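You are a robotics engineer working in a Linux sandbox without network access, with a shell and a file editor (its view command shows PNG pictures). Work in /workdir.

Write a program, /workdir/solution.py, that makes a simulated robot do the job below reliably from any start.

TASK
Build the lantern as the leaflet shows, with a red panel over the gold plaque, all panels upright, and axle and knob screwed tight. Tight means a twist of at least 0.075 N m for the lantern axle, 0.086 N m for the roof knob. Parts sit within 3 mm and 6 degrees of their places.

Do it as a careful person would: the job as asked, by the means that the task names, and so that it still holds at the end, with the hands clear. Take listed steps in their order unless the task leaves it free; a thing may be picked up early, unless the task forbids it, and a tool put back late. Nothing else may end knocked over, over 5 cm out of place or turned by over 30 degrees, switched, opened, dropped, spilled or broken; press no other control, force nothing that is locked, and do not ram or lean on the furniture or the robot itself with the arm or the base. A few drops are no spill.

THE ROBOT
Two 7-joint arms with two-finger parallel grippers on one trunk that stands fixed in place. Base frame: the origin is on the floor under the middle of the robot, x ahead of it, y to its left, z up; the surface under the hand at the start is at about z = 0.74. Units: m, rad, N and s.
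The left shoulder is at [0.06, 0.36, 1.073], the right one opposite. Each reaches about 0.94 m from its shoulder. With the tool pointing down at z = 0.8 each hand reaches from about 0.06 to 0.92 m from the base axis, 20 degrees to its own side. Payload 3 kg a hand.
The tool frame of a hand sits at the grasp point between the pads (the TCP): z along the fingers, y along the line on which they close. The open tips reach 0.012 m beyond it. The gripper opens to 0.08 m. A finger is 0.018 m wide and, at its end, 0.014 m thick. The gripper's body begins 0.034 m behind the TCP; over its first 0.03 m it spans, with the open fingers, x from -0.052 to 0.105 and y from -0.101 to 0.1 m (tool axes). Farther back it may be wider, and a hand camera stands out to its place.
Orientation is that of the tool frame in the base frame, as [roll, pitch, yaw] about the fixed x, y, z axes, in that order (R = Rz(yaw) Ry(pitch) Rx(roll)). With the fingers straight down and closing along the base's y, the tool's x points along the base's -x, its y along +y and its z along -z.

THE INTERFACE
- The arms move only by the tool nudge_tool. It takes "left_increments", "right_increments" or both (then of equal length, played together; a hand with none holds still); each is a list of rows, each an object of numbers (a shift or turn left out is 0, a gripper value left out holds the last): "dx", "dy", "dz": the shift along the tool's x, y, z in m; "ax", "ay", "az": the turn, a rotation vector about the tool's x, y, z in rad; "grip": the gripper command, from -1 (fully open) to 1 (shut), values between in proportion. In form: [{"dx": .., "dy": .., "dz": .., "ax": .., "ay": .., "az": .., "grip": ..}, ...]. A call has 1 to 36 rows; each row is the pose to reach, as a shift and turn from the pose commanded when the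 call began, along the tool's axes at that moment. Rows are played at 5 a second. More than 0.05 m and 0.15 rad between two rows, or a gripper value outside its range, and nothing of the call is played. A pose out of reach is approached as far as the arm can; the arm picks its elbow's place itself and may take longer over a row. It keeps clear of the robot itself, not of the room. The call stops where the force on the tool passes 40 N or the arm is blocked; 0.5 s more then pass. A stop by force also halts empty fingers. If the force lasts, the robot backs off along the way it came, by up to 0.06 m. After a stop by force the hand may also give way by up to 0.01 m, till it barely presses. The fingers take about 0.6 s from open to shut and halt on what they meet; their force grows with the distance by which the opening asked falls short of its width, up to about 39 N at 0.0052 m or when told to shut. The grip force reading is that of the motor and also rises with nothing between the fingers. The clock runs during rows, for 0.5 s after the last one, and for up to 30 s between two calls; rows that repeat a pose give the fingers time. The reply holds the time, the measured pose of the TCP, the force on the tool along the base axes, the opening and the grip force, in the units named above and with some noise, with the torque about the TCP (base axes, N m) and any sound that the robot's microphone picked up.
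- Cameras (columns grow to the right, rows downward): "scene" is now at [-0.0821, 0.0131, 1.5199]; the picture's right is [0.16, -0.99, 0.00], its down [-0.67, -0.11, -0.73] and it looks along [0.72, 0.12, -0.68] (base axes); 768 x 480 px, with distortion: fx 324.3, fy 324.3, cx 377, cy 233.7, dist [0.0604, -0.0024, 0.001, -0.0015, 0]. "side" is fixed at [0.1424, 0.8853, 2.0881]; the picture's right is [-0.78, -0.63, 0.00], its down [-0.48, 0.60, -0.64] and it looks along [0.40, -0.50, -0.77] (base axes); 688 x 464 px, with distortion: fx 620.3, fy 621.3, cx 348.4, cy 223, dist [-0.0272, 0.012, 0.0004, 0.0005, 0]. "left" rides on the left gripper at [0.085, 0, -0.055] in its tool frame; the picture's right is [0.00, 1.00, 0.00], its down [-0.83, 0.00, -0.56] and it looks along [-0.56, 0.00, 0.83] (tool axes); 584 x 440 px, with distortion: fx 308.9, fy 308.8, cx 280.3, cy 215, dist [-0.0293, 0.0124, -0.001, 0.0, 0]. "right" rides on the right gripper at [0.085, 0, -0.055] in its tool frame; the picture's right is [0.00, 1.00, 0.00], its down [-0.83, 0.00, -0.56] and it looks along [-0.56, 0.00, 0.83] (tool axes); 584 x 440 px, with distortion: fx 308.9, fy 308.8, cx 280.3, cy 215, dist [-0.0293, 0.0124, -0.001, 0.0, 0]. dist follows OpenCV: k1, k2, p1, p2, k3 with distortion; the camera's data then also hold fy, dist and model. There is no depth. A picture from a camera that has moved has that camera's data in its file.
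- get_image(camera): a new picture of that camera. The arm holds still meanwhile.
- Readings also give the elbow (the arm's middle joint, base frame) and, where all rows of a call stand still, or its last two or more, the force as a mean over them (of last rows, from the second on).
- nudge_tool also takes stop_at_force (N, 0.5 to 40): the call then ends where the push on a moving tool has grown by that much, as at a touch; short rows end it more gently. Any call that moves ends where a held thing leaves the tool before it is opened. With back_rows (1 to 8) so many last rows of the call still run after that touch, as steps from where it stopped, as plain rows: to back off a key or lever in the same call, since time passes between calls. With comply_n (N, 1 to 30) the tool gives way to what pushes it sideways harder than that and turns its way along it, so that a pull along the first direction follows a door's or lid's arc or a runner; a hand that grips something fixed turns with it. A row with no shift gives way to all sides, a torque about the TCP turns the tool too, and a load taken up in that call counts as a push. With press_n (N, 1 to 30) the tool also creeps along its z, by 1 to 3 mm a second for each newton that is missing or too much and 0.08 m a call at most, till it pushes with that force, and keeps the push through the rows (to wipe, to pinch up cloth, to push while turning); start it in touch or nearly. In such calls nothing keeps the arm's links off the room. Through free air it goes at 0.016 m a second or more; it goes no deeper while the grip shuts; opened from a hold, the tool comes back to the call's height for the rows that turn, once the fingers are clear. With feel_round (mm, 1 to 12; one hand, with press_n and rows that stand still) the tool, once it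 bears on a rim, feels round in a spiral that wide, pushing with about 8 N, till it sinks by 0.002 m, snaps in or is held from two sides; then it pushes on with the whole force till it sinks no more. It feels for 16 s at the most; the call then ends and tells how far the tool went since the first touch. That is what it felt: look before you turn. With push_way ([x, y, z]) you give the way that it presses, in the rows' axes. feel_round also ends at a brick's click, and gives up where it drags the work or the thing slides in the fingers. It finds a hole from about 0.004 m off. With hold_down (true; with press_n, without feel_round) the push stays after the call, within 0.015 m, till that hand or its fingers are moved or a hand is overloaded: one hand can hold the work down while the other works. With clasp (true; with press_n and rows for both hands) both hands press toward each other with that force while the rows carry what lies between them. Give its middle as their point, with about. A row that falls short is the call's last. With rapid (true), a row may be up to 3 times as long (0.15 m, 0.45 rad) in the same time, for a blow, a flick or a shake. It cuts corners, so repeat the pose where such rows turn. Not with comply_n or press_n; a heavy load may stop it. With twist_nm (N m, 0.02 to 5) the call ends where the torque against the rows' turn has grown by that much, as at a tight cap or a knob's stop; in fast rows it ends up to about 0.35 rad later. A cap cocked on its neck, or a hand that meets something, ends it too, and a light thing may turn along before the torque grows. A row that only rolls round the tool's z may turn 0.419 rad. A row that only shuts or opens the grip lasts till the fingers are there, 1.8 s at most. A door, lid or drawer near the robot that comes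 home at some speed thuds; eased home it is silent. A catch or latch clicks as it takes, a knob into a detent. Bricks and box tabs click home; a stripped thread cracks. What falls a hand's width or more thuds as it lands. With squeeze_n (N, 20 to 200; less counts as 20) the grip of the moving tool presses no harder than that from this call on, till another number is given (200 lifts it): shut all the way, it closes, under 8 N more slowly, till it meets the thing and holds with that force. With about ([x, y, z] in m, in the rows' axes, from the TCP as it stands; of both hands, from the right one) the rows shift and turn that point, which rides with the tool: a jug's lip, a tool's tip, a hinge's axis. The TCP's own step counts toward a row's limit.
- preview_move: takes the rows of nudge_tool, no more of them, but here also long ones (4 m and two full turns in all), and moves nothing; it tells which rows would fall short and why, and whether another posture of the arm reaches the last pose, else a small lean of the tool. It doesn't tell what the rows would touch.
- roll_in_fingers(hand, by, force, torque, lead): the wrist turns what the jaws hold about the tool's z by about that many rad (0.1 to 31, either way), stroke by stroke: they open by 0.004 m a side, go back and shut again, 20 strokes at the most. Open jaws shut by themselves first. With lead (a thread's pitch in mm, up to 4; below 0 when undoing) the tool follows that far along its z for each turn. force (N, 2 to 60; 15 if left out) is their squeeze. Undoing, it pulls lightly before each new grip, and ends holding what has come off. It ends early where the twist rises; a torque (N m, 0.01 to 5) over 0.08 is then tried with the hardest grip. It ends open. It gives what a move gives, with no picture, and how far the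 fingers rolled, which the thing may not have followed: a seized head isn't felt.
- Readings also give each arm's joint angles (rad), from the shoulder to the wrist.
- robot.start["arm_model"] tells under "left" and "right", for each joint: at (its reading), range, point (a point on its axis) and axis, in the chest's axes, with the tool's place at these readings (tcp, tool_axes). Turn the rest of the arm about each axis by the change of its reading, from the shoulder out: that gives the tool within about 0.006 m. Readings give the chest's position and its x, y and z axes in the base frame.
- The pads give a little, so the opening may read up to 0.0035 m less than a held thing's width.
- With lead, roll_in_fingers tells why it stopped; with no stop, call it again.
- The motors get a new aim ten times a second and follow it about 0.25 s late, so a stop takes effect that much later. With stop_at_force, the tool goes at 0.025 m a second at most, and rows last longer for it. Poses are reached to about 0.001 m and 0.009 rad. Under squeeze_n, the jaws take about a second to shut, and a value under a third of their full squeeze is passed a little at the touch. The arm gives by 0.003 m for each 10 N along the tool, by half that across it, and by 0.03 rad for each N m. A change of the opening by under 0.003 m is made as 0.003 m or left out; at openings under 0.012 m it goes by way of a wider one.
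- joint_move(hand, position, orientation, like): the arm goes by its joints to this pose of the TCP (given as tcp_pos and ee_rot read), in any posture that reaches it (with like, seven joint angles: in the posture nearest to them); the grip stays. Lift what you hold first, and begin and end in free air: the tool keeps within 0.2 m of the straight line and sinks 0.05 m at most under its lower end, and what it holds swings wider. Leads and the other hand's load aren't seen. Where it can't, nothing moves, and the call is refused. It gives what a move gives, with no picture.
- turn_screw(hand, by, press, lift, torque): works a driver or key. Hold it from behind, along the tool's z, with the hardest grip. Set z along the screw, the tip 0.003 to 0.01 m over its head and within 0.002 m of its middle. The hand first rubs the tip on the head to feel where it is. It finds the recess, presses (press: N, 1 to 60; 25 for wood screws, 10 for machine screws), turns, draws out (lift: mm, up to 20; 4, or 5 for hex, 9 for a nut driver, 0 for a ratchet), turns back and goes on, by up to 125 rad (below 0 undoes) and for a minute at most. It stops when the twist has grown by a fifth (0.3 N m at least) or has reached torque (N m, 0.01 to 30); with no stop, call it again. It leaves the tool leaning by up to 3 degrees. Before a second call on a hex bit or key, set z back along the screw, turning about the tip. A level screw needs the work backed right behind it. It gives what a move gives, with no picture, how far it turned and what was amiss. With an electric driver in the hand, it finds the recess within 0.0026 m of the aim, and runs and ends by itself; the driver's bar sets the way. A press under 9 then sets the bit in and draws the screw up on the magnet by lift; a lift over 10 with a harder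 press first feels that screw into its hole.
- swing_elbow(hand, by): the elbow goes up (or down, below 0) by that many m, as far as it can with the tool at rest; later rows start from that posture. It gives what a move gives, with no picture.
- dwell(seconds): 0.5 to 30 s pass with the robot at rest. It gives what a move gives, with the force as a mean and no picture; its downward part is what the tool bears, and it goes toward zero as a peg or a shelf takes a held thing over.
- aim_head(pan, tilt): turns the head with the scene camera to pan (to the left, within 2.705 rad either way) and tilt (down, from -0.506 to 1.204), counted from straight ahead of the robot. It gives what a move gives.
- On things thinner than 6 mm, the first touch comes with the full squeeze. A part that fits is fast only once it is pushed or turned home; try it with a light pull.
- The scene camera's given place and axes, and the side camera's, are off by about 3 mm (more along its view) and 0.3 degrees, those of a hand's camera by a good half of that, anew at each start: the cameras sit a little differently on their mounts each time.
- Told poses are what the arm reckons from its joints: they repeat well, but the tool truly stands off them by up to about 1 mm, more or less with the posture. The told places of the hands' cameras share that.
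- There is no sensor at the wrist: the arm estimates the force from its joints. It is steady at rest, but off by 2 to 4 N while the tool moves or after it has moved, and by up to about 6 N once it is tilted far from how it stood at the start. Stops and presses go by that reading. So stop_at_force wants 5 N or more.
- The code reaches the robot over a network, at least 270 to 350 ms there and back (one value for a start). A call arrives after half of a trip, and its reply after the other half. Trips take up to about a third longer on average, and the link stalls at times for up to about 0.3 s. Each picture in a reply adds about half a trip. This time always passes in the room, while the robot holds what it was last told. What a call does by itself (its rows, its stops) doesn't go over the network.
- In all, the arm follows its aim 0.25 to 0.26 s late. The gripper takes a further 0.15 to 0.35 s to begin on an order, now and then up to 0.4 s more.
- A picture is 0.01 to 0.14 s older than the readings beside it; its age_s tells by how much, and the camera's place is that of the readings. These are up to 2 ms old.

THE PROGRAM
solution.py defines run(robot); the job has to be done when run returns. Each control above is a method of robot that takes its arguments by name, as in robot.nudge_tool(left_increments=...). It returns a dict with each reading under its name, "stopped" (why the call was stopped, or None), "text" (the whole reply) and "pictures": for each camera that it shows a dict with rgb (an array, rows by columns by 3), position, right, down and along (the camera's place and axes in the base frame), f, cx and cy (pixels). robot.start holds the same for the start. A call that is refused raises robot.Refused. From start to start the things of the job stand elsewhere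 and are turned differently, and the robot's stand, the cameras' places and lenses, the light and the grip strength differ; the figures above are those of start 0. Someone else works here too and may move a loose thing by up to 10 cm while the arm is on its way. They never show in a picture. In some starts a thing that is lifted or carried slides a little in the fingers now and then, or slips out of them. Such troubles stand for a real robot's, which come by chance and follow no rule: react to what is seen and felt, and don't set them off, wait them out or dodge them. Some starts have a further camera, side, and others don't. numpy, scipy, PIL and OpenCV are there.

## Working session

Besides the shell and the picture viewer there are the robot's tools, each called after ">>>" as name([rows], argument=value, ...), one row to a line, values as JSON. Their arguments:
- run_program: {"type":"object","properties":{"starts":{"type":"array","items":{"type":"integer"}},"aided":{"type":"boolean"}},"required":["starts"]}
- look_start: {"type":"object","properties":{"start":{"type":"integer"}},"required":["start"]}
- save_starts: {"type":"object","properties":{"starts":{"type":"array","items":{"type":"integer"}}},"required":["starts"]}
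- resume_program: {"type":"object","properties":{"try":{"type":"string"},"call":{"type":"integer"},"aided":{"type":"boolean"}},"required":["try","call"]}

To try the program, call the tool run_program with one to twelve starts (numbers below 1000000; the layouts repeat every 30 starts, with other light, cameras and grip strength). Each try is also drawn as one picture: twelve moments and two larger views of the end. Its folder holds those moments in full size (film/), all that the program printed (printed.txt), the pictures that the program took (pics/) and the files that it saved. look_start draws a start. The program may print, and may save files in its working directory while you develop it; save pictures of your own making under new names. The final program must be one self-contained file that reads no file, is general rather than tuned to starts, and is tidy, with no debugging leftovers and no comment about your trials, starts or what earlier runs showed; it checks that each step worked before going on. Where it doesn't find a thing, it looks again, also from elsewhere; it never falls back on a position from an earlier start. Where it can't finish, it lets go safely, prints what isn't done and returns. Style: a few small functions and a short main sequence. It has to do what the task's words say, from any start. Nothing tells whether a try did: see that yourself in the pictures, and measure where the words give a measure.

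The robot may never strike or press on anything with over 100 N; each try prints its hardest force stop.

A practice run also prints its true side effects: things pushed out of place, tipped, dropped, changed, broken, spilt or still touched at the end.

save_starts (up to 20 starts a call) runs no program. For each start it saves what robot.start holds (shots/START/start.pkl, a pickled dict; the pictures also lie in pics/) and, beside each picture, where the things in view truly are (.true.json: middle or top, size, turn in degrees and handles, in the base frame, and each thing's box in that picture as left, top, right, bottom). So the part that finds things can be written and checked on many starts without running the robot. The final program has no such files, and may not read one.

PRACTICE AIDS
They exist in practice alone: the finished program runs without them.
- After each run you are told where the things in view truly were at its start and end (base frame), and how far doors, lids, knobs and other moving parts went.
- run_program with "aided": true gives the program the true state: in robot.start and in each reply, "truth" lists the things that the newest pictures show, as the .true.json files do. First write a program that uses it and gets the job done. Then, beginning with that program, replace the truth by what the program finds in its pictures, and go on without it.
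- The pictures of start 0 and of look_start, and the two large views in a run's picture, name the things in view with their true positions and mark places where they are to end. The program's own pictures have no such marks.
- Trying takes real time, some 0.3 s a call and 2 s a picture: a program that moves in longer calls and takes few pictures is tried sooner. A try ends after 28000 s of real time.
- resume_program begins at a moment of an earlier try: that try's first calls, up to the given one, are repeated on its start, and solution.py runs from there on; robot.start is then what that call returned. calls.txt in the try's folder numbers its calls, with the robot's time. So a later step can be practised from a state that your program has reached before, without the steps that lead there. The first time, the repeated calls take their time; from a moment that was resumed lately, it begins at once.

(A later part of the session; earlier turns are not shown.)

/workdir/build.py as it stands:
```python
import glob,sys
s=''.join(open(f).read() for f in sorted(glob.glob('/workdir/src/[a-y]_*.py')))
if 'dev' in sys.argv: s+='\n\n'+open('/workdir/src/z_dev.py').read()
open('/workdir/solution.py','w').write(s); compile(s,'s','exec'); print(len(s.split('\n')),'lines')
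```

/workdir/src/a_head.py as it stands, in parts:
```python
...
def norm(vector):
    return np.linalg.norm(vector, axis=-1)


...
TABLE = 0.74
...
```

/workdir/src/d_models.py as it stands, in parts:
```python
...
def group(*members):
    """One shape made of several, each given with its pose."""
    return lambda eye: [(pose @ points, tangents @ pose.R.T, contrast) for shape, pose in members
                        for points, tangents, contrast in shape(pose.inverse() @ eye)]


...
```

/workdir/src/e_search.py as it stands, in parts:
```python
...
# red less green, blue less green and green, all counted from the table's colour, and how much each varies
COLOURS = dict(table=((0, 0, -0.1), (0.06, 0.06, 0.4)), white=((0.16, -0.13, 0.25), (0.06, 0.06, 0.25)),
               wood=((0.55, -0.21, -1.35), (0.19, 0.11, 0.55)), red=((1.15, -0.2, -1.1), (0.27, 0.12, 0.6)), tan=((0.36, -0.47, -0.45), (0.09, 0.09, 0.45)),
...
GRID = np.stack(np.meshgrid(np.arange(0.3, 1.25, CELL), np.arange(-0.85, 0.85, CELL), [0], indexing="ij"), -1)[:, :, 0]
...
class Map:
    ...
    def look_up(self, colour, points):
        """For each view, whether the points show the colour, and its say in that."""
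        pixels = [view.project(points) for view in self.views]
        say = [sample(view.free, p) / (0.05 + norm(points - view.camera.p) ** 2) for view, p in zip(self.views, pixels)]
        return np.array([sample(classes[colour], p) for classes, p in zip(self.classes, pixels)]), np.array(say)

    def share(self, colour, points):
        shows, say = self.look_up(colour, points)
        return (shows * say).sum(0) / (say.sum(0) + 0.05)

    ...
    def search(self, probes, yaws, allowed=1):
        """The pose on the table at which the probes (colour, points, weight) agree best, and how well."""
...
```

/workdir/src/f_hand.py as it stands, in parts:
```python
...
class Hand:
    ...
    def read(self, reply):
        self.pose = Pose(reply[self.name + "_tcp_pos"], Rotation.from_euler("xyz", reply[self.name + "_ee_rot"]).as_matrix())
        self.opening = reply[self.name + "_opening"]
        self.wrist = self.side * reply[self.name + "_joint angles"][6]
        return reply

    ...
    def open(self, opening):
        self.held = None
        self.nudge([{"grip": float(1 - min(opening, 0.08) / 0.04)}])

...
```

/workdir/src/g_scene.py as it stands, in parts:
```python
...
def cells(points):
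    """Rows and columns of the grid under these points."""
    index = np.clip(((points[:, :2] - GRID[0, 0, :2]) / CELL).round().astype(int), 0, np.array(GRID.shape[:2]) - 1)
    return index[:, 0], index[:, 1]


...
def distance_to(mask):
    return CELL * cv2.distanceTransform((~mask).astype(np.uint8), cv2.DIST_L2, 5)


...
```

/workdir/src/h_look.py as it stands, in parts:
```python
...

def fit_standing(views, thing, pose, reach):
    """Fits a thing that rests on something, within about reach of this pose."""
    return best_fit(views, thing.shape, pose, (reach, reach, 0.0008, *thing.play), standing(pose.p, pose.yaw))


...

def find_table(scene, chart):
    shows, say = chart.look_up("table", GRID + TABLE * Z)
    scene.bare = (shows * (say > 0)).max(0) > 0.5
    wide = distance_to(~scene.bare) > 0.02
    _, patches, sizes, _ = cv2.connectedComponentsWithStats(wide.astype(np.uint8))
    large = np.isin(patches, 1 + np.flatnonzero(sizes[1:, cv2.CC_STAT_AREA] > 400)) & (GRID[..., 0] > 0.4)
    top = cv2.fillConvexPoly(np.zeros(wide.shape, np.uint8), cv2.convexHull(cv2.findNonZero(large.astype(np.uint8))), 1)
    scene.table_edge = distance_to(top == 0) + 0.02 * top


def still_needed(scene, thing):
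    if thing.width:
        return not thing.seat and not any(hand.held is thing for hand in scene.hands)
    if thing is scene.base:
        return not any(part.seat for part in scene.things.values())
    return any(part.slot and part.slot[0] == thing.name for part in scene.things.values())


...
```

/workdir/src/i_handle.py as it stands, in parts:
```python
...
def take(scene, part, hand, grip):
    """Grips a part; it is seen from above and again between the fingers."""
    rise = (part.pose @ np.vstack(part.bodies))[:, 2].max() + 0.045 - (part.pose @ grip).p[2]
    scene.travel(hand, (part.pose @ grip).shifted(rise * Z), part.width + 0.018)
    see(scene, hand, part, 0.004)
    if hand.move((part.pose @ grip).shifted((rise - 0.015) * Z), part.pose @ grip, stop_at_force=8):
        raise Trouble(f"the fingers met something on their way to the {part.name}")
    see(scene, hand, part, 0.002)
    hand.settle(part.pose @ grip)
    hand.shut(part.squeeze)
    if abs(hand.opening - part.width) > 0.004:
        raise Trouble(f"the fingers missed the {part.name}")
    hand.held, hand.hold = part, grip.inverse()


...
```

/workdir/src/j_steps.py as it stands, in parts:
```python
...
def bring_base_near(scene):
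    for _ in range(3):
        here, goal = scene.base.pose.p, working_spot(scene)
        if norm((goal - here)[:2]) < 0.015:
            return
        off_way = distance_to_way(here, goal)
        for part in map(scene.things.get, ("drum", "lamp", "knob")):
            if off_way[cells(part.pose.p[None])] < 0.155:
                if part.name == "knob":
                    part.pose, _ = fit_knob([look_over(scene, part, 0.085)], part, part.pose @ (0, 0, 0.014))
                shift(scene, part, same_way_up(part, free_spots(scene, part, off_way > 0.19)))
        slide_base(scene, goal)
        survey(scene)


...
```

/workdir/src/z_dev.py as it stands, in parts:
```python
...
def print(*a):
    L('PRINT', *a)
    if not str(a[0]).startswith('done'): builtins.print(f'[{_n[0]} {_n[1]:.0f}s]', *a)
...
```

View /workdir/tmp/a.png

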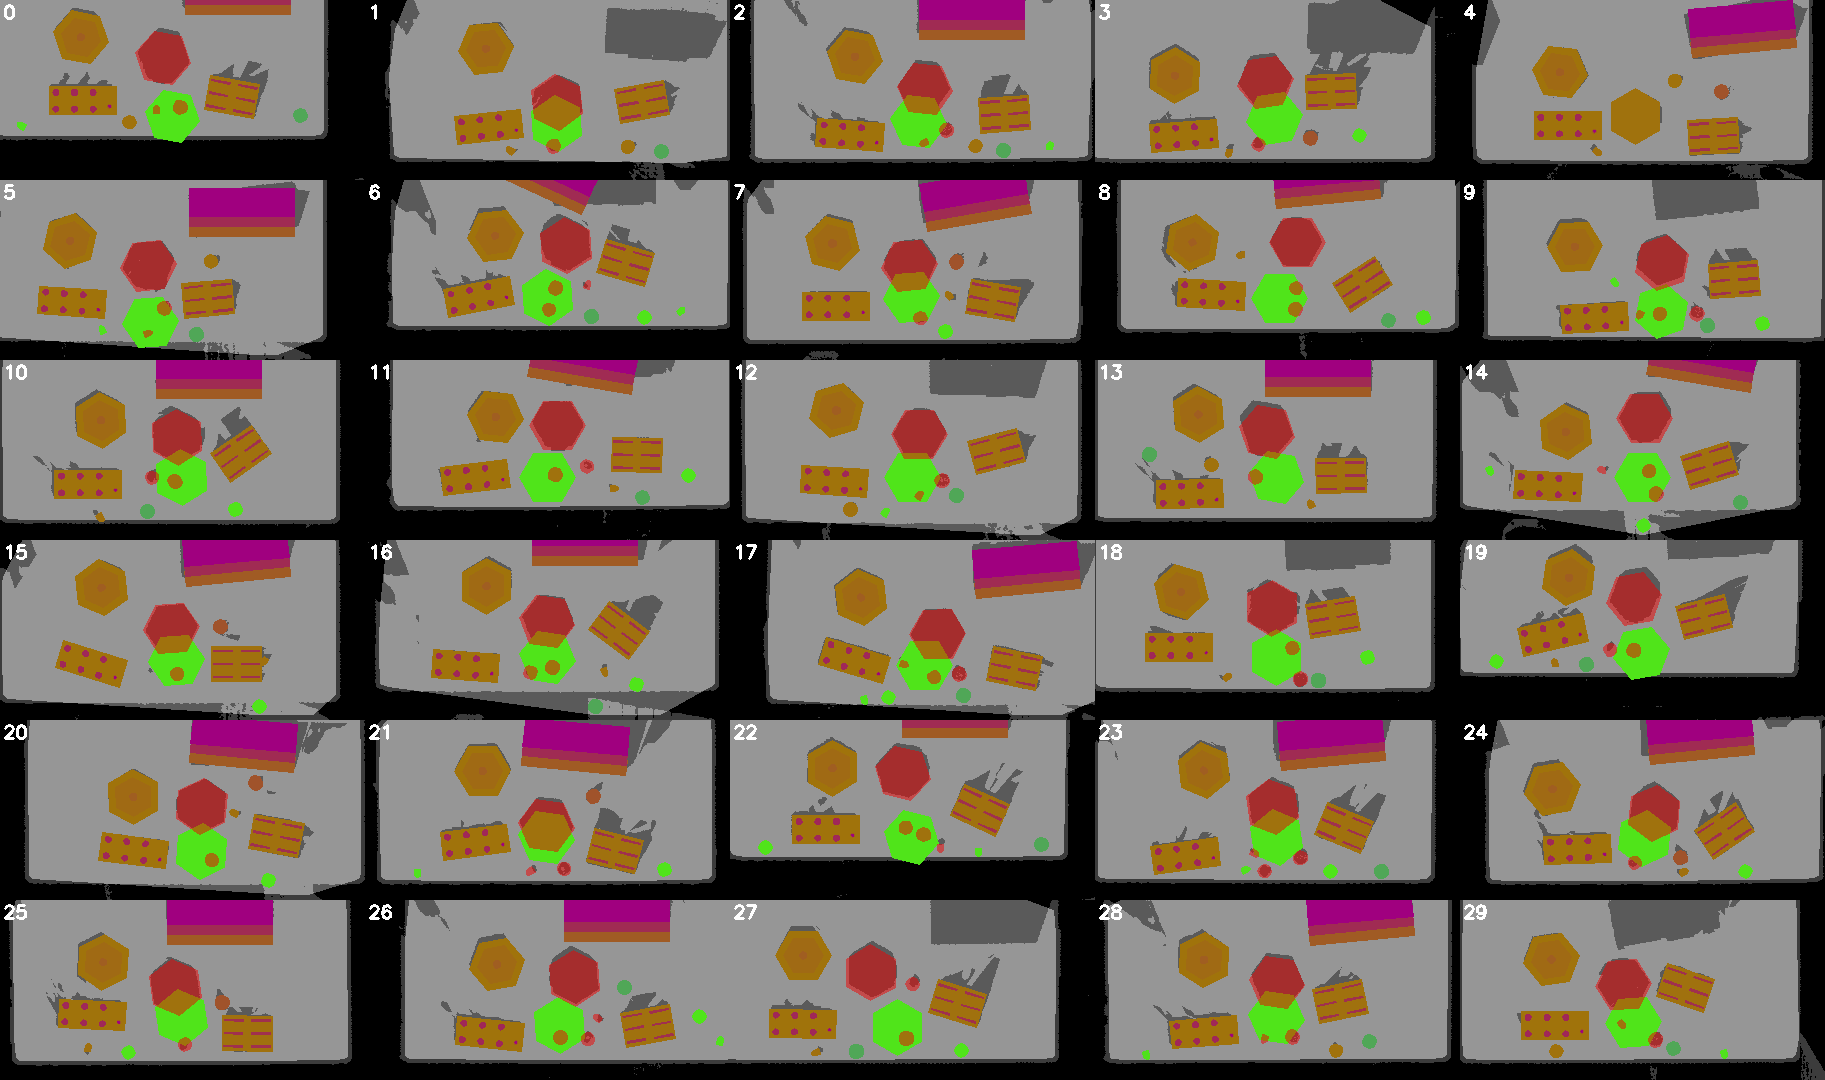

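```bash
cd /workdir; python - <<'E'
s=open('src/h_look.py').read()
i=s.index('def find_table'); j=s.index('def still_needed')
s=s[:i]+'''def find_table(scene, chart):
    shows, say = chart.look_up("table", GRID + TABLE * Z)
    scene.bare = (shows * (say > 0)).max(0) > 0.5
    inner = distance_to(chart.share("table", GRID + TABLE * Z) < 0.5) > 0.014
    _, patches, sizes, _ = cv2.connectedComponentsWithStats(inner.astype(np.uint8))
    largest = (patches == 1 + sizes[1:, cv2.CC_STAT_AREA].argmax()).astype(np.uint8)
    top = cv2.fillConvexPoly(largest, cv2.convexHull(cv2.findNonZero(largest)), 1)
    scene.table_edge = distance_to(top == 0) + 0.01 * top


'''+s[j:]
open('src/h_look.py','w').write(s)
s=open('src/e_search.py').read()
s=s.replace("table=((0, 0, -0.1), (0.06, 0.06, 0.4))","table=((0, 0, -0.15), (0.055, 0.055, 0.22))")
open('src/e_search.py','w').write(s)
E
python t_plan.py 5 12 14 15 16 20 0 19 22 9 2>&1 | tail -40; python build.py dev
```

```text
5 move 0.20 reach 0.692 park d park k roof:l1/0.3 knob:l3/0.8 1s
12 move 0.17 reach 0.674 park d park k roof:l2/0.7 knob:FAIL 1s
14 move 0.24 reach 0.674 park d park l park k knob:l1/0.5 2s
15 move 0.13 reach 0.675 park l roof:l2/0.5 knob:FAIL 1s
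16 move 0.14 reach 0.674 park d park l roof:l2/0.7 knob:r1/0.5 2s
20 move 0.18 reach 0.674 park l park k knob:FAIL knob:FAIL 1s
0 move 0.23 reach 0.706 park d park k roof:l4/0.7 knob:l4/0.5 2s
19 move 0.21 reach 0.694 park d park l roof:l4/0.7 knob:FAIL 1s
22 move 0.25 reach 0.684 park d park l park k roof:l2/0.5 knob:r2/0.8 2s
9 move 0.19 reach 0.674 park d park l park k knob:FAIL 2s
1208 lines
```

View /workdir/tmp/a.png

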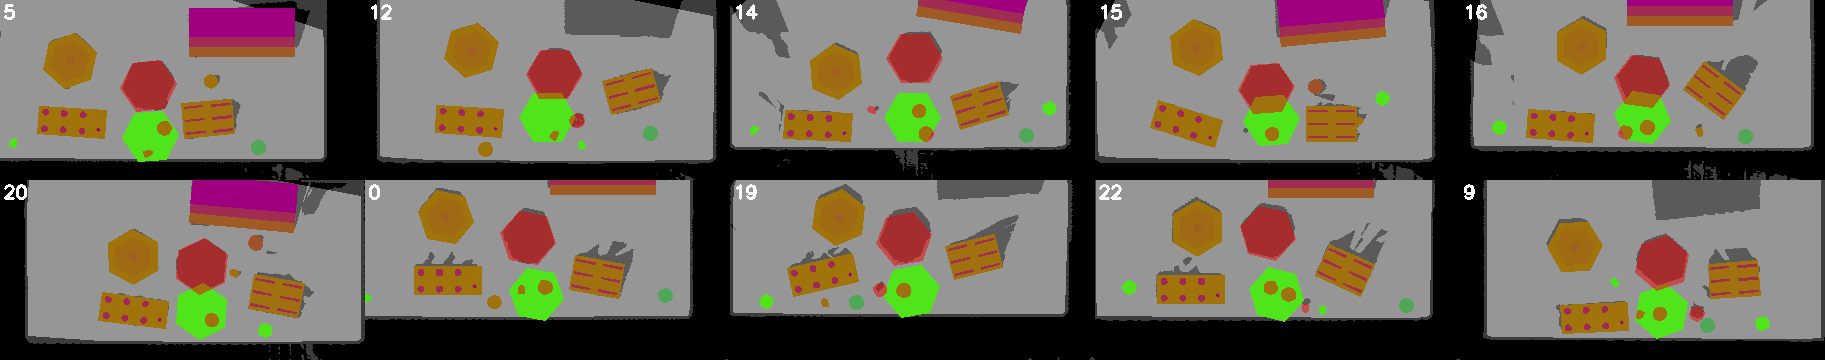

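```bash
cd /workdir; python - <<'E'
s=open('src/j_steps.py').read()
s=s.replace("if off_way[cells(part.pose.p[None])] < 0.155:","if off_way[cells(part.pose.p[None])] < min(0.155, norm((part.pose.p - here)[:2]) - 0.005):")
open('src/j_steps.py','w').write(s)
E
python build.py dev
```

```text
1208 lines
```

>>> run_program(starts=[36,42,48,49])

```text
start 36: the program ran to its end; ended at 299 s after 111 calls; force stops 0; side effects: none; picture: runs/023_start36/film.png
truly, at the start (base frame, m): lantern base middle [0.834, -0.072, 0.759], turned -176.0 degrees; ring lamp middle [0.579, -0.009, 0.75], turned 54.0 degrees; carp drum middle [0.666, -0.035, 0.775], turned 6.0 degrees; grooved post middle [0.577, 0.372, 0.817], turned 11.0 degrees; grooved post middle [0.592, 0.298, 0.817], turned 11.0 degrees; grooved post middle [0.606, 0.224, 0.817], turned 11.0 degrees; grooved post middle [0.642, 0.384, 0.817], turned 11.0 degrees; grooved post middle [0.656, 0.31, 0.817], turned 11.0 degrees; grooved post middle [0.671, 0.237, 0.817], turned 11.0 degrees; red silk panel middle [0.732, -0.247, 0.809], turned -106.0 degrees; yellow silk panel middle [0.701, -0.353, 0.809], turned -106.0 degrees; red silk panel middle [0.782, -0.262, 0.809], turned -106.0 degrees; yellow silk panel middle [0.751, -0.367, 0.809], turned -106.0 degrees; red silk panel middle [0.832, -0.277, 0.809], turned -106.0 degrees; yellow silk panel middle [0.796, -0.381, 0.809], turned -106.0 degrees; lantern roof middle [0.875, 0.207, 0.767], turned -84.0 degrees
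truly, at the end (base frame, m): lantern base middle [0.635, 0.008, 0.759], turned -174.0 degrees; ring lamp middle [0.635, 0.003, 0.774], turned 62.0 degrees; carp drum middle [0.555, -0.357, 0.775], turned -24.0 degrees; grooved post middle [0.577, 0.372, 0.817], turned 11.0 degrees; grooved post middle [0.592, 0.298, 0.817], turned 11.0 degrees; grooved post middle [0.606, 0.224, 0.817], turned 11.0 degrees; grooved post middle [0.642, 0.384, 0.817], turned 11.0 degrees; grooved post middle [0.656, 0.311, 0.817], turned 11.0 degrees; grooved post middle [0.67, 0.237, 0.817], turned 11.0 degrees; red silk panel middle [0.732, -0.247, 0.809], turned -106.0 degrees; yellow silk panel middle [0.701, -0.353, 0.809], turned -106.0 degrees; red silk panel middle [0.782, -0.262, 0.809], turned -106.0 degrees; yellow silk panel middle [0.751, -0.367, 0.809], turned -106.0 degrees; red silk panel middle [0.832, -0.277, 0.809], turned -106.0 degrees; yellow silk panel middle [0.796, -0.381, 0.809], turned -106.0 degrees; lantern roof middle [0.875, 0.207, 0.767], turned -84.0 degrees
[80 240s] trouble: the lamp isn't seen where it was
[103 280s] trouble: the lamp isn't seen in its place
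[109 288s] trouble: no hand gets at the lamp
[109 288s] Stopped: no hand gets at the lamp. Not done: lamp, drum, post 1, post 2, post 3, post 4, post 5, post 6, red panel on side 1, red panel on side 3, red panel on side 5, yellow panel on side 2, yellow panel on side 4, yellow panel on side 6, roof, knob
end at call 111 time 299.3

start 42: the program ran to its end; ended at 34 s after 16 calls; force stops 0; side effects: none; picture: runs/023_start42/film.png
truly, at the start (base frame, m): lantern base middle [0.804, -0.029, 0.759], turned 89.0 degrees; ring lamp middle [0.5, 0.246, 0.75], turned -15.0 degrees; carp drum middle [0.615, -0.12, 0.775], turned 84.0 degrees; grooved post middle [0.588, 0.42, 0.817], turned -4.0 degrees; grooved post middle [0.582, 0.345, 0.817], turned -4.0 degrees; grooved post middle [0.576, 0.27, 0.817], turned -4.0 degrees; grooved post middle [0.653, 0.415, 0.817], turned -4.0 degrees; grooved post middle [0.648, 0.34, 0.817], turned -4.0 degrees; grooved post middle [0.642, 0.266, 0.817], turned -4.0 degrees; red silk panel middle [0.668, -0.298, 0.809], turned -75.0 degrees; yellow silk panel middle [0.696, -0.404, 0.809], turned -75.0 degrees; red silk panel middle [0.718, -0.285, 0.809], turned -75.0 degrees; yellow silk panel middle [0.746, -0.391, 0.809], turned -75.0 degrees; red silk panel middle [0.769, -0.272, 0.809], turned -75.0 degrees; yellow silk panel middle [0.792, -0.379, 0.809], turned -75.0 degrees; lantern roof middle [0.896, 0.302, 0.767], turned 106.0 degrees
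truly, at the end (base frame, m): lantern base middle [0.804, -0.029, 0.759], turned 89.0 degrees; ring lamp middle [0.5, 0.246, 0.75], turned -15.0 degrees; carp drum middle [0.615, -0.12, 0.775], turned 84.0 degrees; grooved post middle [0.588, 0.42, 0.817], turned -4.0 degrees; grooved post middle [0.582, 0.345, 0.817], turned -4.0 degrees; grooved post middle [0.576, 0.27, 0.817], turned -4.0 degrees; grooved post middle [0.653, 0.415, 0.817], turned -4.0 degrees; grooved post middle [0.648, 0.34, 0.817], turned -4.0 degrees; grooved post middle [0.642, 0.266, 0.817], turned -4.0 degrees; red silk panel middle [0.668, -0.298, 0.809], turned -75.0 degrees; yellow silk panel middle [0.696, -0.404, 0.809], turned -75.0 degrees; red silk panel middle [0.718, -0.285, 0.809], turned -75.0 degrees; yellow silk panel middle [0.746, -0.391, 0.809], turned -75.0 degrees; red silk panel middle [0.769, -0.272, 0.809], turned -75.0 degrees; yellow silk panel middle [0.792, -0.379, 0.809], turned -75.0 degrees; lantern roof middle [0.896, 0.302, 0.767], turned 106.0 degrees
[7 14s] trouble: the right hand doesn't reach [ 0.72 -0.02  1.12]
[14 28s] Stopped: the right hand doesn't reach [ 0.72 -0.02  1.12]. Not done: finding the parts, bringing the base within reach, axle, lamp, drum, post 1, post 2, post 3, post 4, post 5, post 6, red panel on side 1, red panel on side 3, red panel on side 5, yellow panel on side 2, yellow panel on side 4, yellow panel on side 6, roof, knob
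end at call 16 time 33.9

start 48: the program ran to its end; ended at 277 s after 94 calls; force stops 0; side effects: none; picture: runs/023_start48/film.png
truly, at the start (base frame, m): lantern base middle [0.825, 0.016, 0.759], turned -1.0 degrees; ring lamp middle [0.665, -0.062, 0.75], turned -73.0 degrees; carp drum middle [0.542, -0.094, 0.775], turned -159.0 degrees; grooved post middle [0.636, 0.499, 0.817], turned 0.0 degrees; grooved post middle [0.636, 0.424, 0.817], turned 0.0 degrees; grooved post middle [0.636, 0.349, 0.817], turned 0.0 degrees; grooved post middle [0.702, 0.499, 0.817], turned 0.0 degrees; grooved post middle [0.702, 0.424, 0.817], turned 0.0 degrees; grooved post middle [0.702, 0.349, 0.817], turned 0.0 degrees; red silk panel middle [0.728, -0.177, 0.809], turned -81.0 degrees; yellow silk panel middle [0.745, -0.285, 0.809], turned -81.0 degrees; red silk panel middle [0.78, -0.169, 0.809], turned -81.0 degrees; yellow silk panel middle [0.797, -0.277, 0.809], turned -81.0 degrees; red silk panel middle [0.831, -0.161, 0.809], turned -81.0 degrees; yellow silk panel middle [0.843, -0.27, 0.809], turned -81.0 degrees; lantern roof middle [0.891, 0.383, 0.767], turned 13.0 degrees
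truly, at the end (base frame, m): lantern base middle [0.629, -0.002, 0.759], turned -4.0 degrees; ring lamp middle [0.629, 0.002, 0.774], turned -33.0 degrees; carp drum middle [0.62, -0.346, 0.775], turned 172.0 degrees; grooved post middle [0.636, 0.499, 0.817], turned 0.0 degrees; grooved post middle [0.636, 0.424, 0.817], turned 0.0 degrees; grooved post middle [0.636, 0.349, 0.817], turned 0.0 degrees; grooved post middle [0.702, 0.499, 0.817], turned 0.0 degrees; grooved post middle [0.702, 0.424, 0.817], turned 0.0 degrees; grooved post middle [0.702, 0.349, 0.817], turned 0.0 degrees; red silk panel middle [0.728, -0.177, 0.809], turned -81.0 degrees; yellow silk panel middle [0.745, -0.285, 0.809], turned -81.0 degrees; red silk panel middle [0.78, -0.169, 0.809], turned -81.0 degrees; yellow silk panel middle [0.797, -0.277, 0.809], turned -81.0 degrees; red silk panel middle [0.831, -0.161, 0.809], turned -81.0 degrees; yellow silk panel middle [0.843, -0.27, 0.809], turned -81.0 degrees; lantern roof middle [0.891, 0.383, 0.767], turned 13.0 degrees
[81 249s] trouble: the lamp isn't seen in its place
[87 258s] trouble: no hand gets at the lamp
[92 266s] trouble: no hand gets at the lamp
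[92 266s] Stopped: no hand gets at the lamp. Not done: lamp, drum, post 1, post 2, post 3, post 4, post 5, post 6, red panel on side 1, red panel on side 3, red panel on side 5, yellow panel on side 2, yellow panel on side 4, yellow panel on side 6, roof, knob
end at call 94 time 277.1

start 49: the program ran to its end; ended at 694 s after 107 calls; force stops 0; side effects: lantern axle is still touched; picture: runs/023_start49/film.png
truly, at the start (base frame, m): lantern base middle [0.858, 0.03, 0.759], turned -80.0 degrees; ring lamp middle [0.659, 0.127, 0.75], turned -51.0 degrees; carp drum middle [0.657, 0.033, 0.775], turned 7.0 degrees; grooved post middle [0.661, 0.454, 0.817], turned 13.0 degrees; grooved post middle [0.678, 0.381, 0.817], turned 13.0 degrees; grooved post middle [0.696, 0.308, 0.817], turned 13.0 degrees; grooved post middle [0.725, 0.469, 0.817], turned 13.0 degrees; grooved post middle [0.742, 0.396, 0.817], turned 13.0 degrees; grooved post middle [0.76, 0.323, 0.817], turned 13.0 degrees; red silk panel middle [0.727, -0.208, 0.809], turned -76.0 degrees; yellow silk panel middle [0.754, -0.315, 0.809], turned -76.0 degrees; red silk panel middle [0.777, -0.195, 0.809], turned -76.0 degrees; yellow silk panel middle [0.805, -0.302, 0.809], turned -76.0 degrees; red silk panel middle [0.828, -0.182, 0.809], turned -76.0 degrees; yellow silk panel middle [0.85, -0.29, 0.809], turned -76.0 degrees; lantern roof middle [0.947, 0.293, 0.767], turned 173.0 degrees
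truly, at the end (base frame, m): lantern base middle [0.422, 0.504, 0.953], turned -155.0 degrees; ring lamp middle [0.617, 0.189, 0.75], turned -52.0 degrees; carp drum middle [0.628, -0.353, 0.775], turned -23.0 degrees; grooved post middle [0.661, 0.454, 0.817], turned 13.0 degrees; grooved post middle [0.678, 0.381, 0.817], turned 13.0 degrees; grooved post middle [0.695, 0.308, 0.818], turned 13.0 degrees; grooved post middle [0.725, 0.469, 0.817], turned 13.0 degrees; grooved post middle [0.742, 0.396, 0.817], turned 13.0 degrees; grooved post middle [0.76, 0.323, 0.817], turned 13.0 degrees; red silk panel middle [0.727, -0.208, 0.809], turned -76.0 degrees; yellow silk panel middle [0.754, -0.315, 0.809], turned -76.0 degrees; red silk panel middle [0.777, -0.195, 0.809], turned -76.0 degrees; yellow silk panel middle [0.805, -0.302, 0.809], turned -76.0 degrees; red silk panel middle [0.828, -0.182, 0.809], turned -76.0 degrees; yellow silk panel middle [0.85, -0.29, 0.809], turned -76.0 degrees; lantern roof middle [0.947, 0.293, 0.767], turned 173.0 degrees
[88 651s] trouble: the axle doesn't get tight
[105 686s] trouble: the lantern isn't seen where it was
[105 686s] Stopped: the lantern isn't seen where it was. Not done: axle, lamp, drum, post 1, post 2, post 3, post 4, post 5, post 6, red panel on side 1, red panel on side 3, red panel on side 5, yellow panel on side 2, yellow panel on side 4, yellow panel on side 6, roof, knob
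end at call 107 time 693.4
```

```bash
cd /workdir; cat > lg.py <<'E'
import sys,glob,re
# lg.py RUN first last [regex]
f=glob.glob(f'/workdir/runs/{sys.argv[1]}*/log.txt')[0]; a,b=int(sys.argv[2]),int(sys.argv[3]); n=0
for l in open(f):
    m=re.match(r'\[(\d+) ',l); n=int(m.group(1)) if m else n
    if a<=n<=b and (len(sys.argv)<5 or re.search(sys.argv[4],l)) and ' pic ' not in l:
        l=re.sub(r'stopped in row (\d+) \(\w+ hand\): the force on the tool changed by as much.*',r'TOUCH\1',l.rstrip())
        l=re.sub(r' +',' ',l).replace('[ ','[').replace(' ]',']').replace("'",'').replace('stop_at_force','sf').replace('0.','.').replace('-. ','0 ').replace('_shape','').replace('fit_standing','st').replace(', ',' ')
        print(l[:210])
E
python lg.py 023_start36 0 112
```

```text
[0 0s] fit __init__ pads [.5773 .2489 1.0231] d [3.2 -2.3 -2.7] [. . .] share 1.00
[0 0s] fit __init__ pads [.5259 -.1855 1.0555] d [2. -.4 -1.] [0 0 -.] share .98
[1 2s] nudge l 6 [.6592 .2804 1.1201] F [-.8 .3 -.4] o .0801
[2 4s] nudge r 6 [.6602 -.2004 1.1191] F [1.0 -1.6 .7] o .0801
[5 4s] search [base] [.832 -.074 .74] yaw .17 score .95
[5 4s] fit st base [.8336 -.0769 .7404] d [1.6 -2.9 .4] [0 0 -98.] share .70
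[5 4s] search [roof] [.868 .202 .74] yaw .61 score .87
[5 4s] fit st roof [.8729 .2051 .7397] d [4.9 3.1 -.3] [0 . 15.] share .72
[5 4s] search [block] [.632 .27 .74] yaw .17 score .81
[5 4s] fit st block [.6294 .2703 .7398] d [-2.6 .3 -.2] [. . 5.] share .65
[5 4s] search [comb] [.764 -.314 .74] yaw -1.92 score .72
[5 4s] fit st comb [.7633 -.3162 .74] d [-.7 -2.2 -.] [0 . 68.] share .48
[5 4s] search [drum] [.664 -.042 .74] yaw .00 score .55
[5 4s] fit st drum [.665 -.0376 .74] d [1. 4.4 -.] [0 . -.] share .43
[5 4s] search [leaflet] [.984 -.234 .74] yaw .00 score .79
[5 4s] search [lamp] [.576 -.01 .74] yaw .00 score .96
[5 4s] fit st lamp [.5779 -.011 .7404] d [1.9 -1. .4] [0 . -.] share .84
[5 4s] search [knob] [.668 -.154 .74] yaw .00 score .93
[5 4s] knob [.6802 -.1652 .7522] [-.7 .71 .] share .60
[5 4s] PRINT done: finding the parts
[5 4s] plan drum right twists .03 -.00 stretch .601 .413 cost .1 .0 lean .00 [.556 -.358 .74] .1s
[6 11s] nudge l 10 [.4203 .4995 1.1209] F [-.4 -.4 1.2] o .0801
[7 14s] nudge r 9 [.6665 -.0376 .8587] F [-.2 1.2 2.5] o .073
[8 14s] fit st drum [.6653 -.0354 .7403] d [.3 2.2 .4] [. 0 -.] share .66
[9 18s] nudge r 2 {sf: 8} [.6657 -.0352 .8002] F [-.4 .7 1.2] o .073
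[10 18s] fit st drum [.6657 -.0351 .7401] d [.4 .3 -.2] [0 . .] share .75
[11 19s] nudge r 1 [.6657 -.0347 .8002] F [-1.0 .6 1.6] o .073
[12 22s] nudge r 1 {squeeze_n: 20} [.6662 -.0346 .8009] F [-1.0 .6 1.7] o .055
[13 26s] nudge r 17 [.5561 -.3589 .8187] F [-1.0 -.1 1.0] o .0548
[14 26s] fit see_held drum [.5558 -.359 .7584] d [.1 0 -.2] [. 1. -.] share .51
[14 26s] fit see_held drum [.5562 -.3588 .7571] d [.5 .2 -1.5] [1. 13. -.] share .55
[15 28s] nudge r 2 {sf: 6} [.5549 -.3573 .8009] F [-.7 .0 .5] o .0548
[16 29s] nudge r 1 [.5549 -.3573 .801] F [-.7 .1 .7] o .0708
[17 31s] nudge r 2 [.5553 -.3579 .861] F [-1.2 -1.2 .4] o .0708
[17 31s] plan lamp right twists -.07 .17 stretch .548 .454 cost .0 .0 lean .00 [.556 -.178 .7404] .2s
[18 34s] nudge r 13 [.5793 -.0106 .8072] F [-1.0 .3 3.2] o .0708
[19 34s] fit st lamp [.5782 -.0091 .7405] d [.3 1.9 .1] [. 0 -.] share .95
[20 38s] nudge r 2 {sf: 8} [.5787 -.009 .7553] F [-1.7 -.8 2.9] o .0708
[21 38s] fit st lamp [.5785 -.0091 .74] d [.4 0 -.5] [0 . .] share .76
[22 39s] nudge r 1 [.5787 -.0092 .7547] F [.7 -.1 .3] o .0708
[23 42s] nudge r 1 {squeeze_n: 20} [.5795 -.0091 .7545] F [.8 -1.4 .5] o .0537
[24 45s] nudge r 11 [.5556 -.1774 .7759] F [-.1 .2 .6] o .0537
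[25 45s] fit see_held lamp [.5543 -.1776 .761] d [-.1 -.1 .4] [-3. 5. -.] share .83
[25 45s] fit see_held lamp [.5543 -.1776 .761] d [-.2 -.1 .4] [-4. 7. .] share .83
[26 47s] nudge r 2 {sf: 6} [.5572 -.1776 .7545] F [-1.1 -.3 3.6] o .0537
[27 48s] nudge r 1 [.5569 -.1779 .754] F [-1.1 -.1 .8] o .0697
[28 50s] nudge r 2 [.5562 -.1779 .8129] F [-.1 .7 .7] o .0697
[29 53s] nudge r 13 [.6889 -.1359 .8256] F [-.7 -.7 1.1] o .0796
[30 53s] knob [.6745 -.1668 .7522] [-.47 .88 .] share .73
[30 53s] plan knob right twists -1.41 -.82 stretch .565 .521 cost .6 .2 lean .00 [.648 -.214 .7522] .0s
[31 59s] nudge r 24 [.6697 -.1544 .8094] F [-1.6 -.2 1.4] o .0418
[32 59s] fit st knob [.6754 -.1666 .7522] d [.8 .3 -.] [. . -8.] share .78
[33 63s] nudge r 2 {sf: 8} [.6696 -.1548 .7549] F [.7 -.4 2.4] o .0418
[34 63s] fit st knob [.6761 -.1675 .7524] d [.7 -.9 .3] [. . -16.] share .56
[35 65s] nudge r 1 [.67 -.1549 .7551] F [-.5 .4 1.0] o .0418
[36 66s] nudge r 1 [.6702 -.1559 .7539] F [.6 1.3 2.0] o .0418
[37 68s] nudge r 1 {squeeze_n: 200} [.6702 -.1559 .754] F [.6 1.3 2.0] o .0251
[38 71s] nudge r 15 [.6375 -.207 .7746] F [.1 .7 -.4] o .0251
[39 71s] fit see_held knob [.6483 -.2147 .7733] d [.2 -.1 1.2] [-1. -1. .] share .36
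[39 71s] fit see_held knob [.6475 -.2141 .7738] d [-.7 .5 1.7] [-2. -3. -1.] share .37
[40 74s] nudge r 2 {sf: 6} [.6376 -.2063 .7538] F [-.2 -.6 2.3] o .0251 TOUCH2
[41 76s] nudge r 1 [.6376 -.2063 .7538] F [-.1 -.5 2.1] o .0411
[42 77s] nudge r 2 [.6367 -.2064 .8136] F [-.8 .0 .8] o .0411
[43 81s] nudge r 16 [.7876 -.0599 .7892] F [-.6 1.0 1.2] o .0
[44 83s] nudge r 1 {sf: 6} [.7868 -.0593 .7768] F [-.3 .8 -.2] o .0 TOUCH1
[45 88s] nudge r 20 [.5813 .0155 .803] F [-1.0 -.5 1.6] o .0
[46 91s] nudge r 12 [.6585 -.2002 1.1203] F [1.9 1.1 1.3] o .0796
[47 94s] nudge l 10 [.6596 .2793 1.1196] F [-1.0 -.2 .3] o .0801
[50 94s] search [base] [.636 .002 .74] yaw .17 score .96
[50 94s] fit st base [.6332 .0002 .7405] d [-2.8 -1.8 .5] [1. . -14.] share .84
[50 94s] fit st base [.6332 .0003 .7406] d [5.2 2.3 .3] [1. . 84.] share .84
[50 94s] search [roof] [.868 .202 .74] yaw .61 score .88
[50 94s] fit st roof [.8729 .205 .7398] d [4.9 3. -.2] [0 . 15.] share .72
[50 94s] fit st roof [.873 .205 .7396] d [.1 0 -.1] [0 . -.] share .69
[50 94s] search [block] [.632 .27 .74] yaw .17 score .82
[50 94s] fit st block [.6295 .2702 .7396] d [-2.5 .2 -.4] [. 0 5.] share .66
[50 94s] fit st block [.6294 .2701 .7394] d [. -.1 -.3] [. . -1.] share .65
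[50 94s] search [comb] [.764 -.314 .74] yaw -1.92 score .72
[50 94s] fit st comb [.7633 -.3161 .74] d [-.7 -2.1 -.] [0 . 67.] share .49
[50 94s] fit st comb [.7632 -.3164 .74] d [-.1 -.2 -.] [. 0 2.] share .48
[50 94s] search [drum] [.556 -.358 .74] yaw .00 score .54
[50 94s] fit st drum [.5549 -.3577 .74] d [-1.1 .3 .] [0 . -.] share .34
[50 94s] fit st drum [.5548 -.3579 .7395] d [-1.4 -.8 .] [. 0 -.] share .32
[50 94s] search [leaflet] [.98 -.254 .74] yaw .09 score .81
[50 94s] search [lamp] [.556 -.178 .74] yaw .00 score .98
[50 94s] fit st lamp [.5556 -.179 .7401] d [-.4 -1. .1] [. . -.] share 1.00
[50 94s] fit st lamp [.5557 -.1789 .7404] d [-1.5 -1.3 .1] [. . -.] share 1.00
[50 94s] search [knob] [.632 -.21 .74] yaw .00 score .95
[50 94s] knob [.6331 -.2095 .74] [. . 1.] share .78
[50 94s] PRINT done: bringing the base within reach
[50 94s] plan axle left twists -.01 -.06 stretch .516 .592 cost .1 .0 lean .00 [.6332 .0003 .7626] .0s
[51 102s] nudge r 12 [.421 -.5 1.1191] F [-.7 1.1 1.3] o .0796
[52 104s] nudge l 6 [.6271 .1599 .9925] F [.4 -.3 -.3] o .026
[53 104s] fit st axle [.6314 .1621 .7596] d [4.9 1.7 .2] [-1. 1. .] share .73
[54 109s] nudge l 3 {sf: 8} [.6311 .1628 .9251] F [-.8 1.6 -.2] o .026
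[55 109s] fit st axle [.6321 .1623 .7601] d [.7 .2 .5] [-1. 1. -.] share .83
[56 110s] nudge l 1 [.6322 .163 .9254] F [-.8 1.4 -.7] o .026
[57 111s] nudge l 1 [.6321 .1616 .9267] F [-.1 2.1 -1.0] o .026
[58 112s] nudge l 1 [.6322 .1626 .9257] F [-.7 1.0 -.7] o .026
[59 114s] nudge l 1 {squeeze_n: 200} [.6324 .1625 .9259] F [-.5 .7 -.2] o .0077
[60 117s] nudge l 11 [.6328 -.0002 .9574] F [-.8 -.1 -.8] o .0077
[61 117s] fit see_held axle [.6325 .0002 .7909] d [-.9 .4 -.3] [1. 5. -.] share .72
[61 117s] fit see_held axle [.6291 .0029 .7909] d [-4.4 3.1 -.3] [16. 24. .] share .75
[61 117s] fit see_lantern base [.6344 .0019 .741] d [1.2 1.6 .3] [. . .] share .94
[62 118s] nudge l 1 [.635 .0023 .9494] F [-2.0 -.1 .1] o .0077
[63 119s] nudge l 1 [.6339 .0013 .9493] F [-1.1 1.2 -.9] o .0077
[64 121s] nudge l 1 {sf: 8} [.634 .0018 .9309] F [-1.4 .8 3.3] o .0077
[65 122s] nudge l 1 [.6337 .0017 .9297] F [-1.1 .1 1.2] o .0235
[66 123s] nudge l 1 [.6338 .0017 .9299] F [-1.3 .1 1.2] o .0235
[67 123s] fit height_over_seat axle [.6342 .0016 .765] d [-.2 -.2 2.] [0 . .] share .67
[67 123s] fit height_over_seat axle [.6341 .0017 .7693] d [-.3 -.1 -.7] [-1. 0 -.] share .61
[67 123s] fit height_over_seat axle [.6343 .0018 .7767] d [-.1 -.1 -.3] [. 0 .] share .63
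[68 126s] nudge l 8 [.634 .0014 .9306] F [.0 -.3 -.7] o .0235
[69 192s] roll_ l 0 {by: 16 force: 60 torque: .125 lead: 1.5} [.6339 .0018 .9287] F [-.1 .9 -.4] o .0143 fingers rolled: 16.005 strokes: 7
[70 192s] fit height_over_seat axle [.634 .0019 .7629] d [-.4 .1 -.1] [0 2. -.] share .67
[70 192s] fit height_over_seat axle [.6341 .002 .7693] d [-.3 .2 -.7] [0 1. -.] share .67
[70 192s] fit height_over_seat axle [.6341 .0019 .7783] d [-.3 . 1.3] [0 1. .] share .71
[71 195s] nudge l 6 [.6338 .003 .944] F [-1.1 .3 -1.6] o .0143
[72 212s] roll_ l 0 {by: 16 force: 60 torque: .125 lead: 1.5} [.6329 .0024 .9432] F [-1.1 -1.5 -.9] o .0145 the twist at the wrist rose to the torque asked for fingers rolled: 2.251 strokes: 3
[73 212s] fit height_over_seat axle [.6344 .0014 .7637] d [0 -.5 .8] [1. 0 -.] share .69
[73 212s] fit height_over_seat axle [.6347 .0012 .7641] d [.2 -.6 -5.9] [1. 1. .] share .69
[73 212s] fit height_over_seat axle [.6346 .0012 .773] d [.2 -.6 -4.] [1. 1. .] share .59
[74 216s] nudge l 16 [.635 .0023 .9294] F [-.7 -.5 -.3] o .0145
[75 229s] roll_ l 0 {by: 2 force: 60 torque: .125 lead: 1.5} [.6352 .0025 .9294] F [-1.8 .7 -.6] o .0143 the twist at the wrist rose to the torque asked for fingers rolled: .035 strokes: 2
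[76 229s] fit height_over_seat axle [.6352 .0019 .7623] d [.8 .1 -.7] [0 4. -.] share .69
[76 229s] fit height_over_seat axle [.6353 .002 .7696] d [.9 .2 -.4] [-1. 4. .] share .69
[76 229s] fit height_over_seat axle [.6353 .0021 .7741] d [.9 .2 -2.9] [-1. 4. .] share .68
[77 231s] nudge l 2 [.635 .0026 .9903] F [-.6 -.9 -2.7] o .0143
[77 231s] PRINT done: axle
[77 231s] plan lamp right twists -.09 -.14 stretch .453 .594 cost .2 1.6 lean .03 [.6344 .0018 .91] .3s
[78 236s] nudge l 16 [.4181 .4992 1.1192] F [.2 .1 -.2] o .0143
[79 240s] nudge r 13 [.5559 -.1774 .8082] F [.5 2.4 1.3] o .0717
[80 240s] fit st lamp [.5558 -.1793 .7404] d [.1 -.4 .] [. . -.] share .03
[80 240s] PRINT trouble: the lamp isnt seen where it was
[81 242s] nudge r 1 [.556 -.1783 .8078] F [.7 2.0 .6] o .0796
[82 245s] nudge r 10 [.661 -.1995 1.1196] F [.2 .8 .4] o .0796
[83 249s] nudge l 10 [.6598 .2799 1.1199] F [-1.4 -.3 -.1] o .0801
[86 249s] search [base] [.636 .002 .74] yaw .17 score .95
[86 249s] fit st base [.6336 .0005 .7408] d [-2.4 -1.5 .8] [. 0 -76.] share .84
[86 249s] fit st base [.6336 .0006 .741] d [-.8 -1.2 .1] [. 0 -61.] share .86
[86 249s] search [roof] [.868 .202 .74] yaw .61 score .88
[86 249s] fit st roof [.8729 .2049 .7399] d [4.9 2.9 -.1] [-1. . 15.] share .70
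[86 249s] fit st roof [.8731 .205 .7396] d [.1 -.1 .] [-1. . .] share .69
[86 249s] search [block] [.628 .27 .74] yaw .17 score .82
[86 249s] fit st block [.6294 .2699 .7396] d [1.4 -.1 -.4] [. . 6.] share .70
[86 249s] fit st block [.6294 .2699 .7393] d [0 -.2 -.1] [0 0 2.] share .74
[86 249s] search [comb] [.764 -.318 .74] yaw -1.83 score .72
[86 249s] fit st comb [.7633 -.3167 .74] d [-.7 1.3 -.] [. 0 -18.] share .47
[86 249s] fit st comb [.7633 -.3166 .74] d [.1 -.2 -.] [. 0 -.] share .48
[86 249s] search [drum] [.556 -.358 .74] yaw .00 score .55
[86 249s] fit st drum [.5542 -.3574 .74] d [-1.8 .6 .] [. 0 -.] share .32
[86 249s] fit st drum [.5542 -.3574 .74] d [-.7 .3 .] [. 0 -.] share .32
[86 249s] search [leaflet] [.98 -.254 .74] yaw .09 score .81
[86 249s] search [lamp] [.588 -.234 .74] yaw .00 score .93
[86 249s] fit st lamp [.5867 -.2326 .7401] d [-1.3 1.4 .1] [0 . -.] share .99
[86 249s] fit st lamp [.5559 -.1793 .7404] d [.2 -.4 -.] [. . .] share .08
[86 249s] search [knob] [.632 -.21 .74] yaw .00 score .90
[86 249s] knob [.6335 -.2095 .74] [. . 1.] share .78
[86 249s] plan lamp right twists .29 .06 stretch .467 .592 cost .6 1.6 lean .00 [.6336 .0006 .91] .1s
[87 256s] nudge l 10 [.4198 .4991 1.1194] F [.9 .1 -.6] o .0801
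[88 259s] nudge r 10 [.5889 -.2319 .8076] F [.4 2.3 1.0] o .0717
[89 259s] fit st lamp [.587 -.2318 .7403] d [.3 .8 .2] [0 0 -.] share .90
[90 263s] nudge r 2 {sf: 8} [.5874 -.2322 .7552] F [-.6 2.4 1.9] o .0717
[91 263s] fit st lamp [.5871 -.2316 .7401] d [.1 .2 -.1] [0 0 -.] share .82
[92 264s] nudge r 1 [.5883 -.2311 .7544] F [.5 1.5 1.4] o .0717
[93 265s] nudge r 1 [.5867 -.2311 .7543] F [-.1 .8 1.6] o .0717
[94 266s] nudge r 1 [.5866 -.2321 .7542] F [.2 -.7 .8] o .0717
[95 269s] nudge r 1 {squeeze_n: 20} [.5866 -.2321 .7546] F [-.4 1.2 1.8] o .0535
[96 272s] nudge r 13 [.6337 .0015 1.0047] F [.7 -.2 -.2] o .0535
[97 272s] fit see_held lamp [.6342 .0019 .9902] d [1. .7 .1] [-5. 7. .] share .81
[97 272s] fit see_held lamp [.6345 .0022 .99] d [1.4 1. -.] [-2. 3. -.] share .73
[97 272s] fit see_lantern <lambda> [.6348 .0024 .74] d [1.1 1.8 -1.1] [-1. 0 -1.] share .80
[98 274s] nudge r 1 [.6344 .0018 .9683] F [.3 -.9 2.4] o .0535
[99 275s] nudge r 1 [.6336 .0017 .9681] F [1.3 .8 1.5] o .0535
[100 278s] nudge r 2 {sf: 8} [.6336 .0016 .9225] F [.1 -.2 1.1] o .0535
[101 279s] nudge r 1 [.6335 .0015 .9221] F [-.5 -1.2 1.1] o .0704 heard: thud
[102 280s] nudge r 2 [.6333 .0013 .992] F [-.2 -1.2 -.6] o .0704
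[103 280s] fit height_over_seat lamp [.6343 .0023 .7608] d [-.4 -.2 -1.2] [. 0 -.] share .72
[103 280s] fit height_over_seat lamp [.6337 .0019 .7658] d [-1. -.7 -3.2] [. 0 -.] share .96
[103 280s] fit height_over_seat lamp [.6332 .0015 .7679] d [-1.5 -1.1 -8.1] [. 0 -.] share .96
[103 280s] PRINT trouble: the lamp isnt seen in its place
[104 282s] nudge r 1 [.6333 .0014 .9916] F [-.1 -1.4 -.5] o .0801
[105 285s] nudge r 8 [.661 -.2 1.1204] F [.7 -.3 2.1] o .0801
[106 288s] nudge l 10 [.6604 .2806 1.1189] F [-1.2 -.7 .2] o .0801
[109 288s] search [base] [.636 .002 .74] yaw .17 score .95
[109 288s] fit st base [.6336 .0006 .7407] d [-2.4 -1.4 .7] [. 0 -77.] share .84
[109 288s] fit st base [.6336 .0007 .7407] d [-1.1 -1.9 .7] [. 0 -1.] share .85
[109 288s] search [roof] [.868 .202 .74] yaw .61 score .88
[109 288s] fit st roof [.8729 .2051 .7399] d [4.9 3.1 -.1] [0 . 15.] share .72
[109 288s] fit st roof [.8731 .2051 .7396] d [0 .2 .1] [0 . -.] share .69
[109 288s] search [block] [.632 .27 .74] yaw .17 score .82
[109 288s] fit st block [.6293 .2701 .7397] d [-2.7 .1 -.3] [. 0 6.] share .71
[109 288s] fit st block [.6294 .2701 .7393] d [0 .2 -.1] [0 0 .] share .73
[109 288s] search [comb] [.764 -.314 .74] yaw -1.92 score .72
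[109 288s] fit st comb [.7634 -.3162 .74] d [-.6 -2.2 -.] [0 . 67.] share .50
[109 288s] fit st comb [.7633 -.3165 .74] d [. .1 -.] [. . .] share .47
[109 288s] search [drum] [.556 -.358 .74] yaw .00 score .54
[109 288s] fit st drum [.5545 -.3572 .74] d [-1.5 .8 .] [. 0 -.] share .34
[109 288s] fit st drum [.5543 -.3572 .74] d [.1 .3 .] [. . -.] share .35
[109 288s] search [leaflet] [.98 -.238 .74] yaw .09 score .81
[109 288s] search [knob] [.632 -.21 .74] yaw .00 score .96
[109 288s] knob [.6331 -.2091 .74] [. . 1.] share .75
[109 288s] PRINT trouble: no hand gets at the lamp
[109 288s] PRINT Stopped: no hand gets at the lamp. Not done: lamp drum post 1 post 2 post 3 post 4 post 5 post 6 red panel on side 1 red panel on side 3 red panel on side 5 yellow panel on side 2 yellow panel 
[110 296s] nudge l 10 [.4199 .4997 1.1195] F [.4 -1.2 -.7] o .0801
[111 299s] nudge r 12 [.4201 -.4996 1.1196] F [-.2 .3 1.0] o .0801
```

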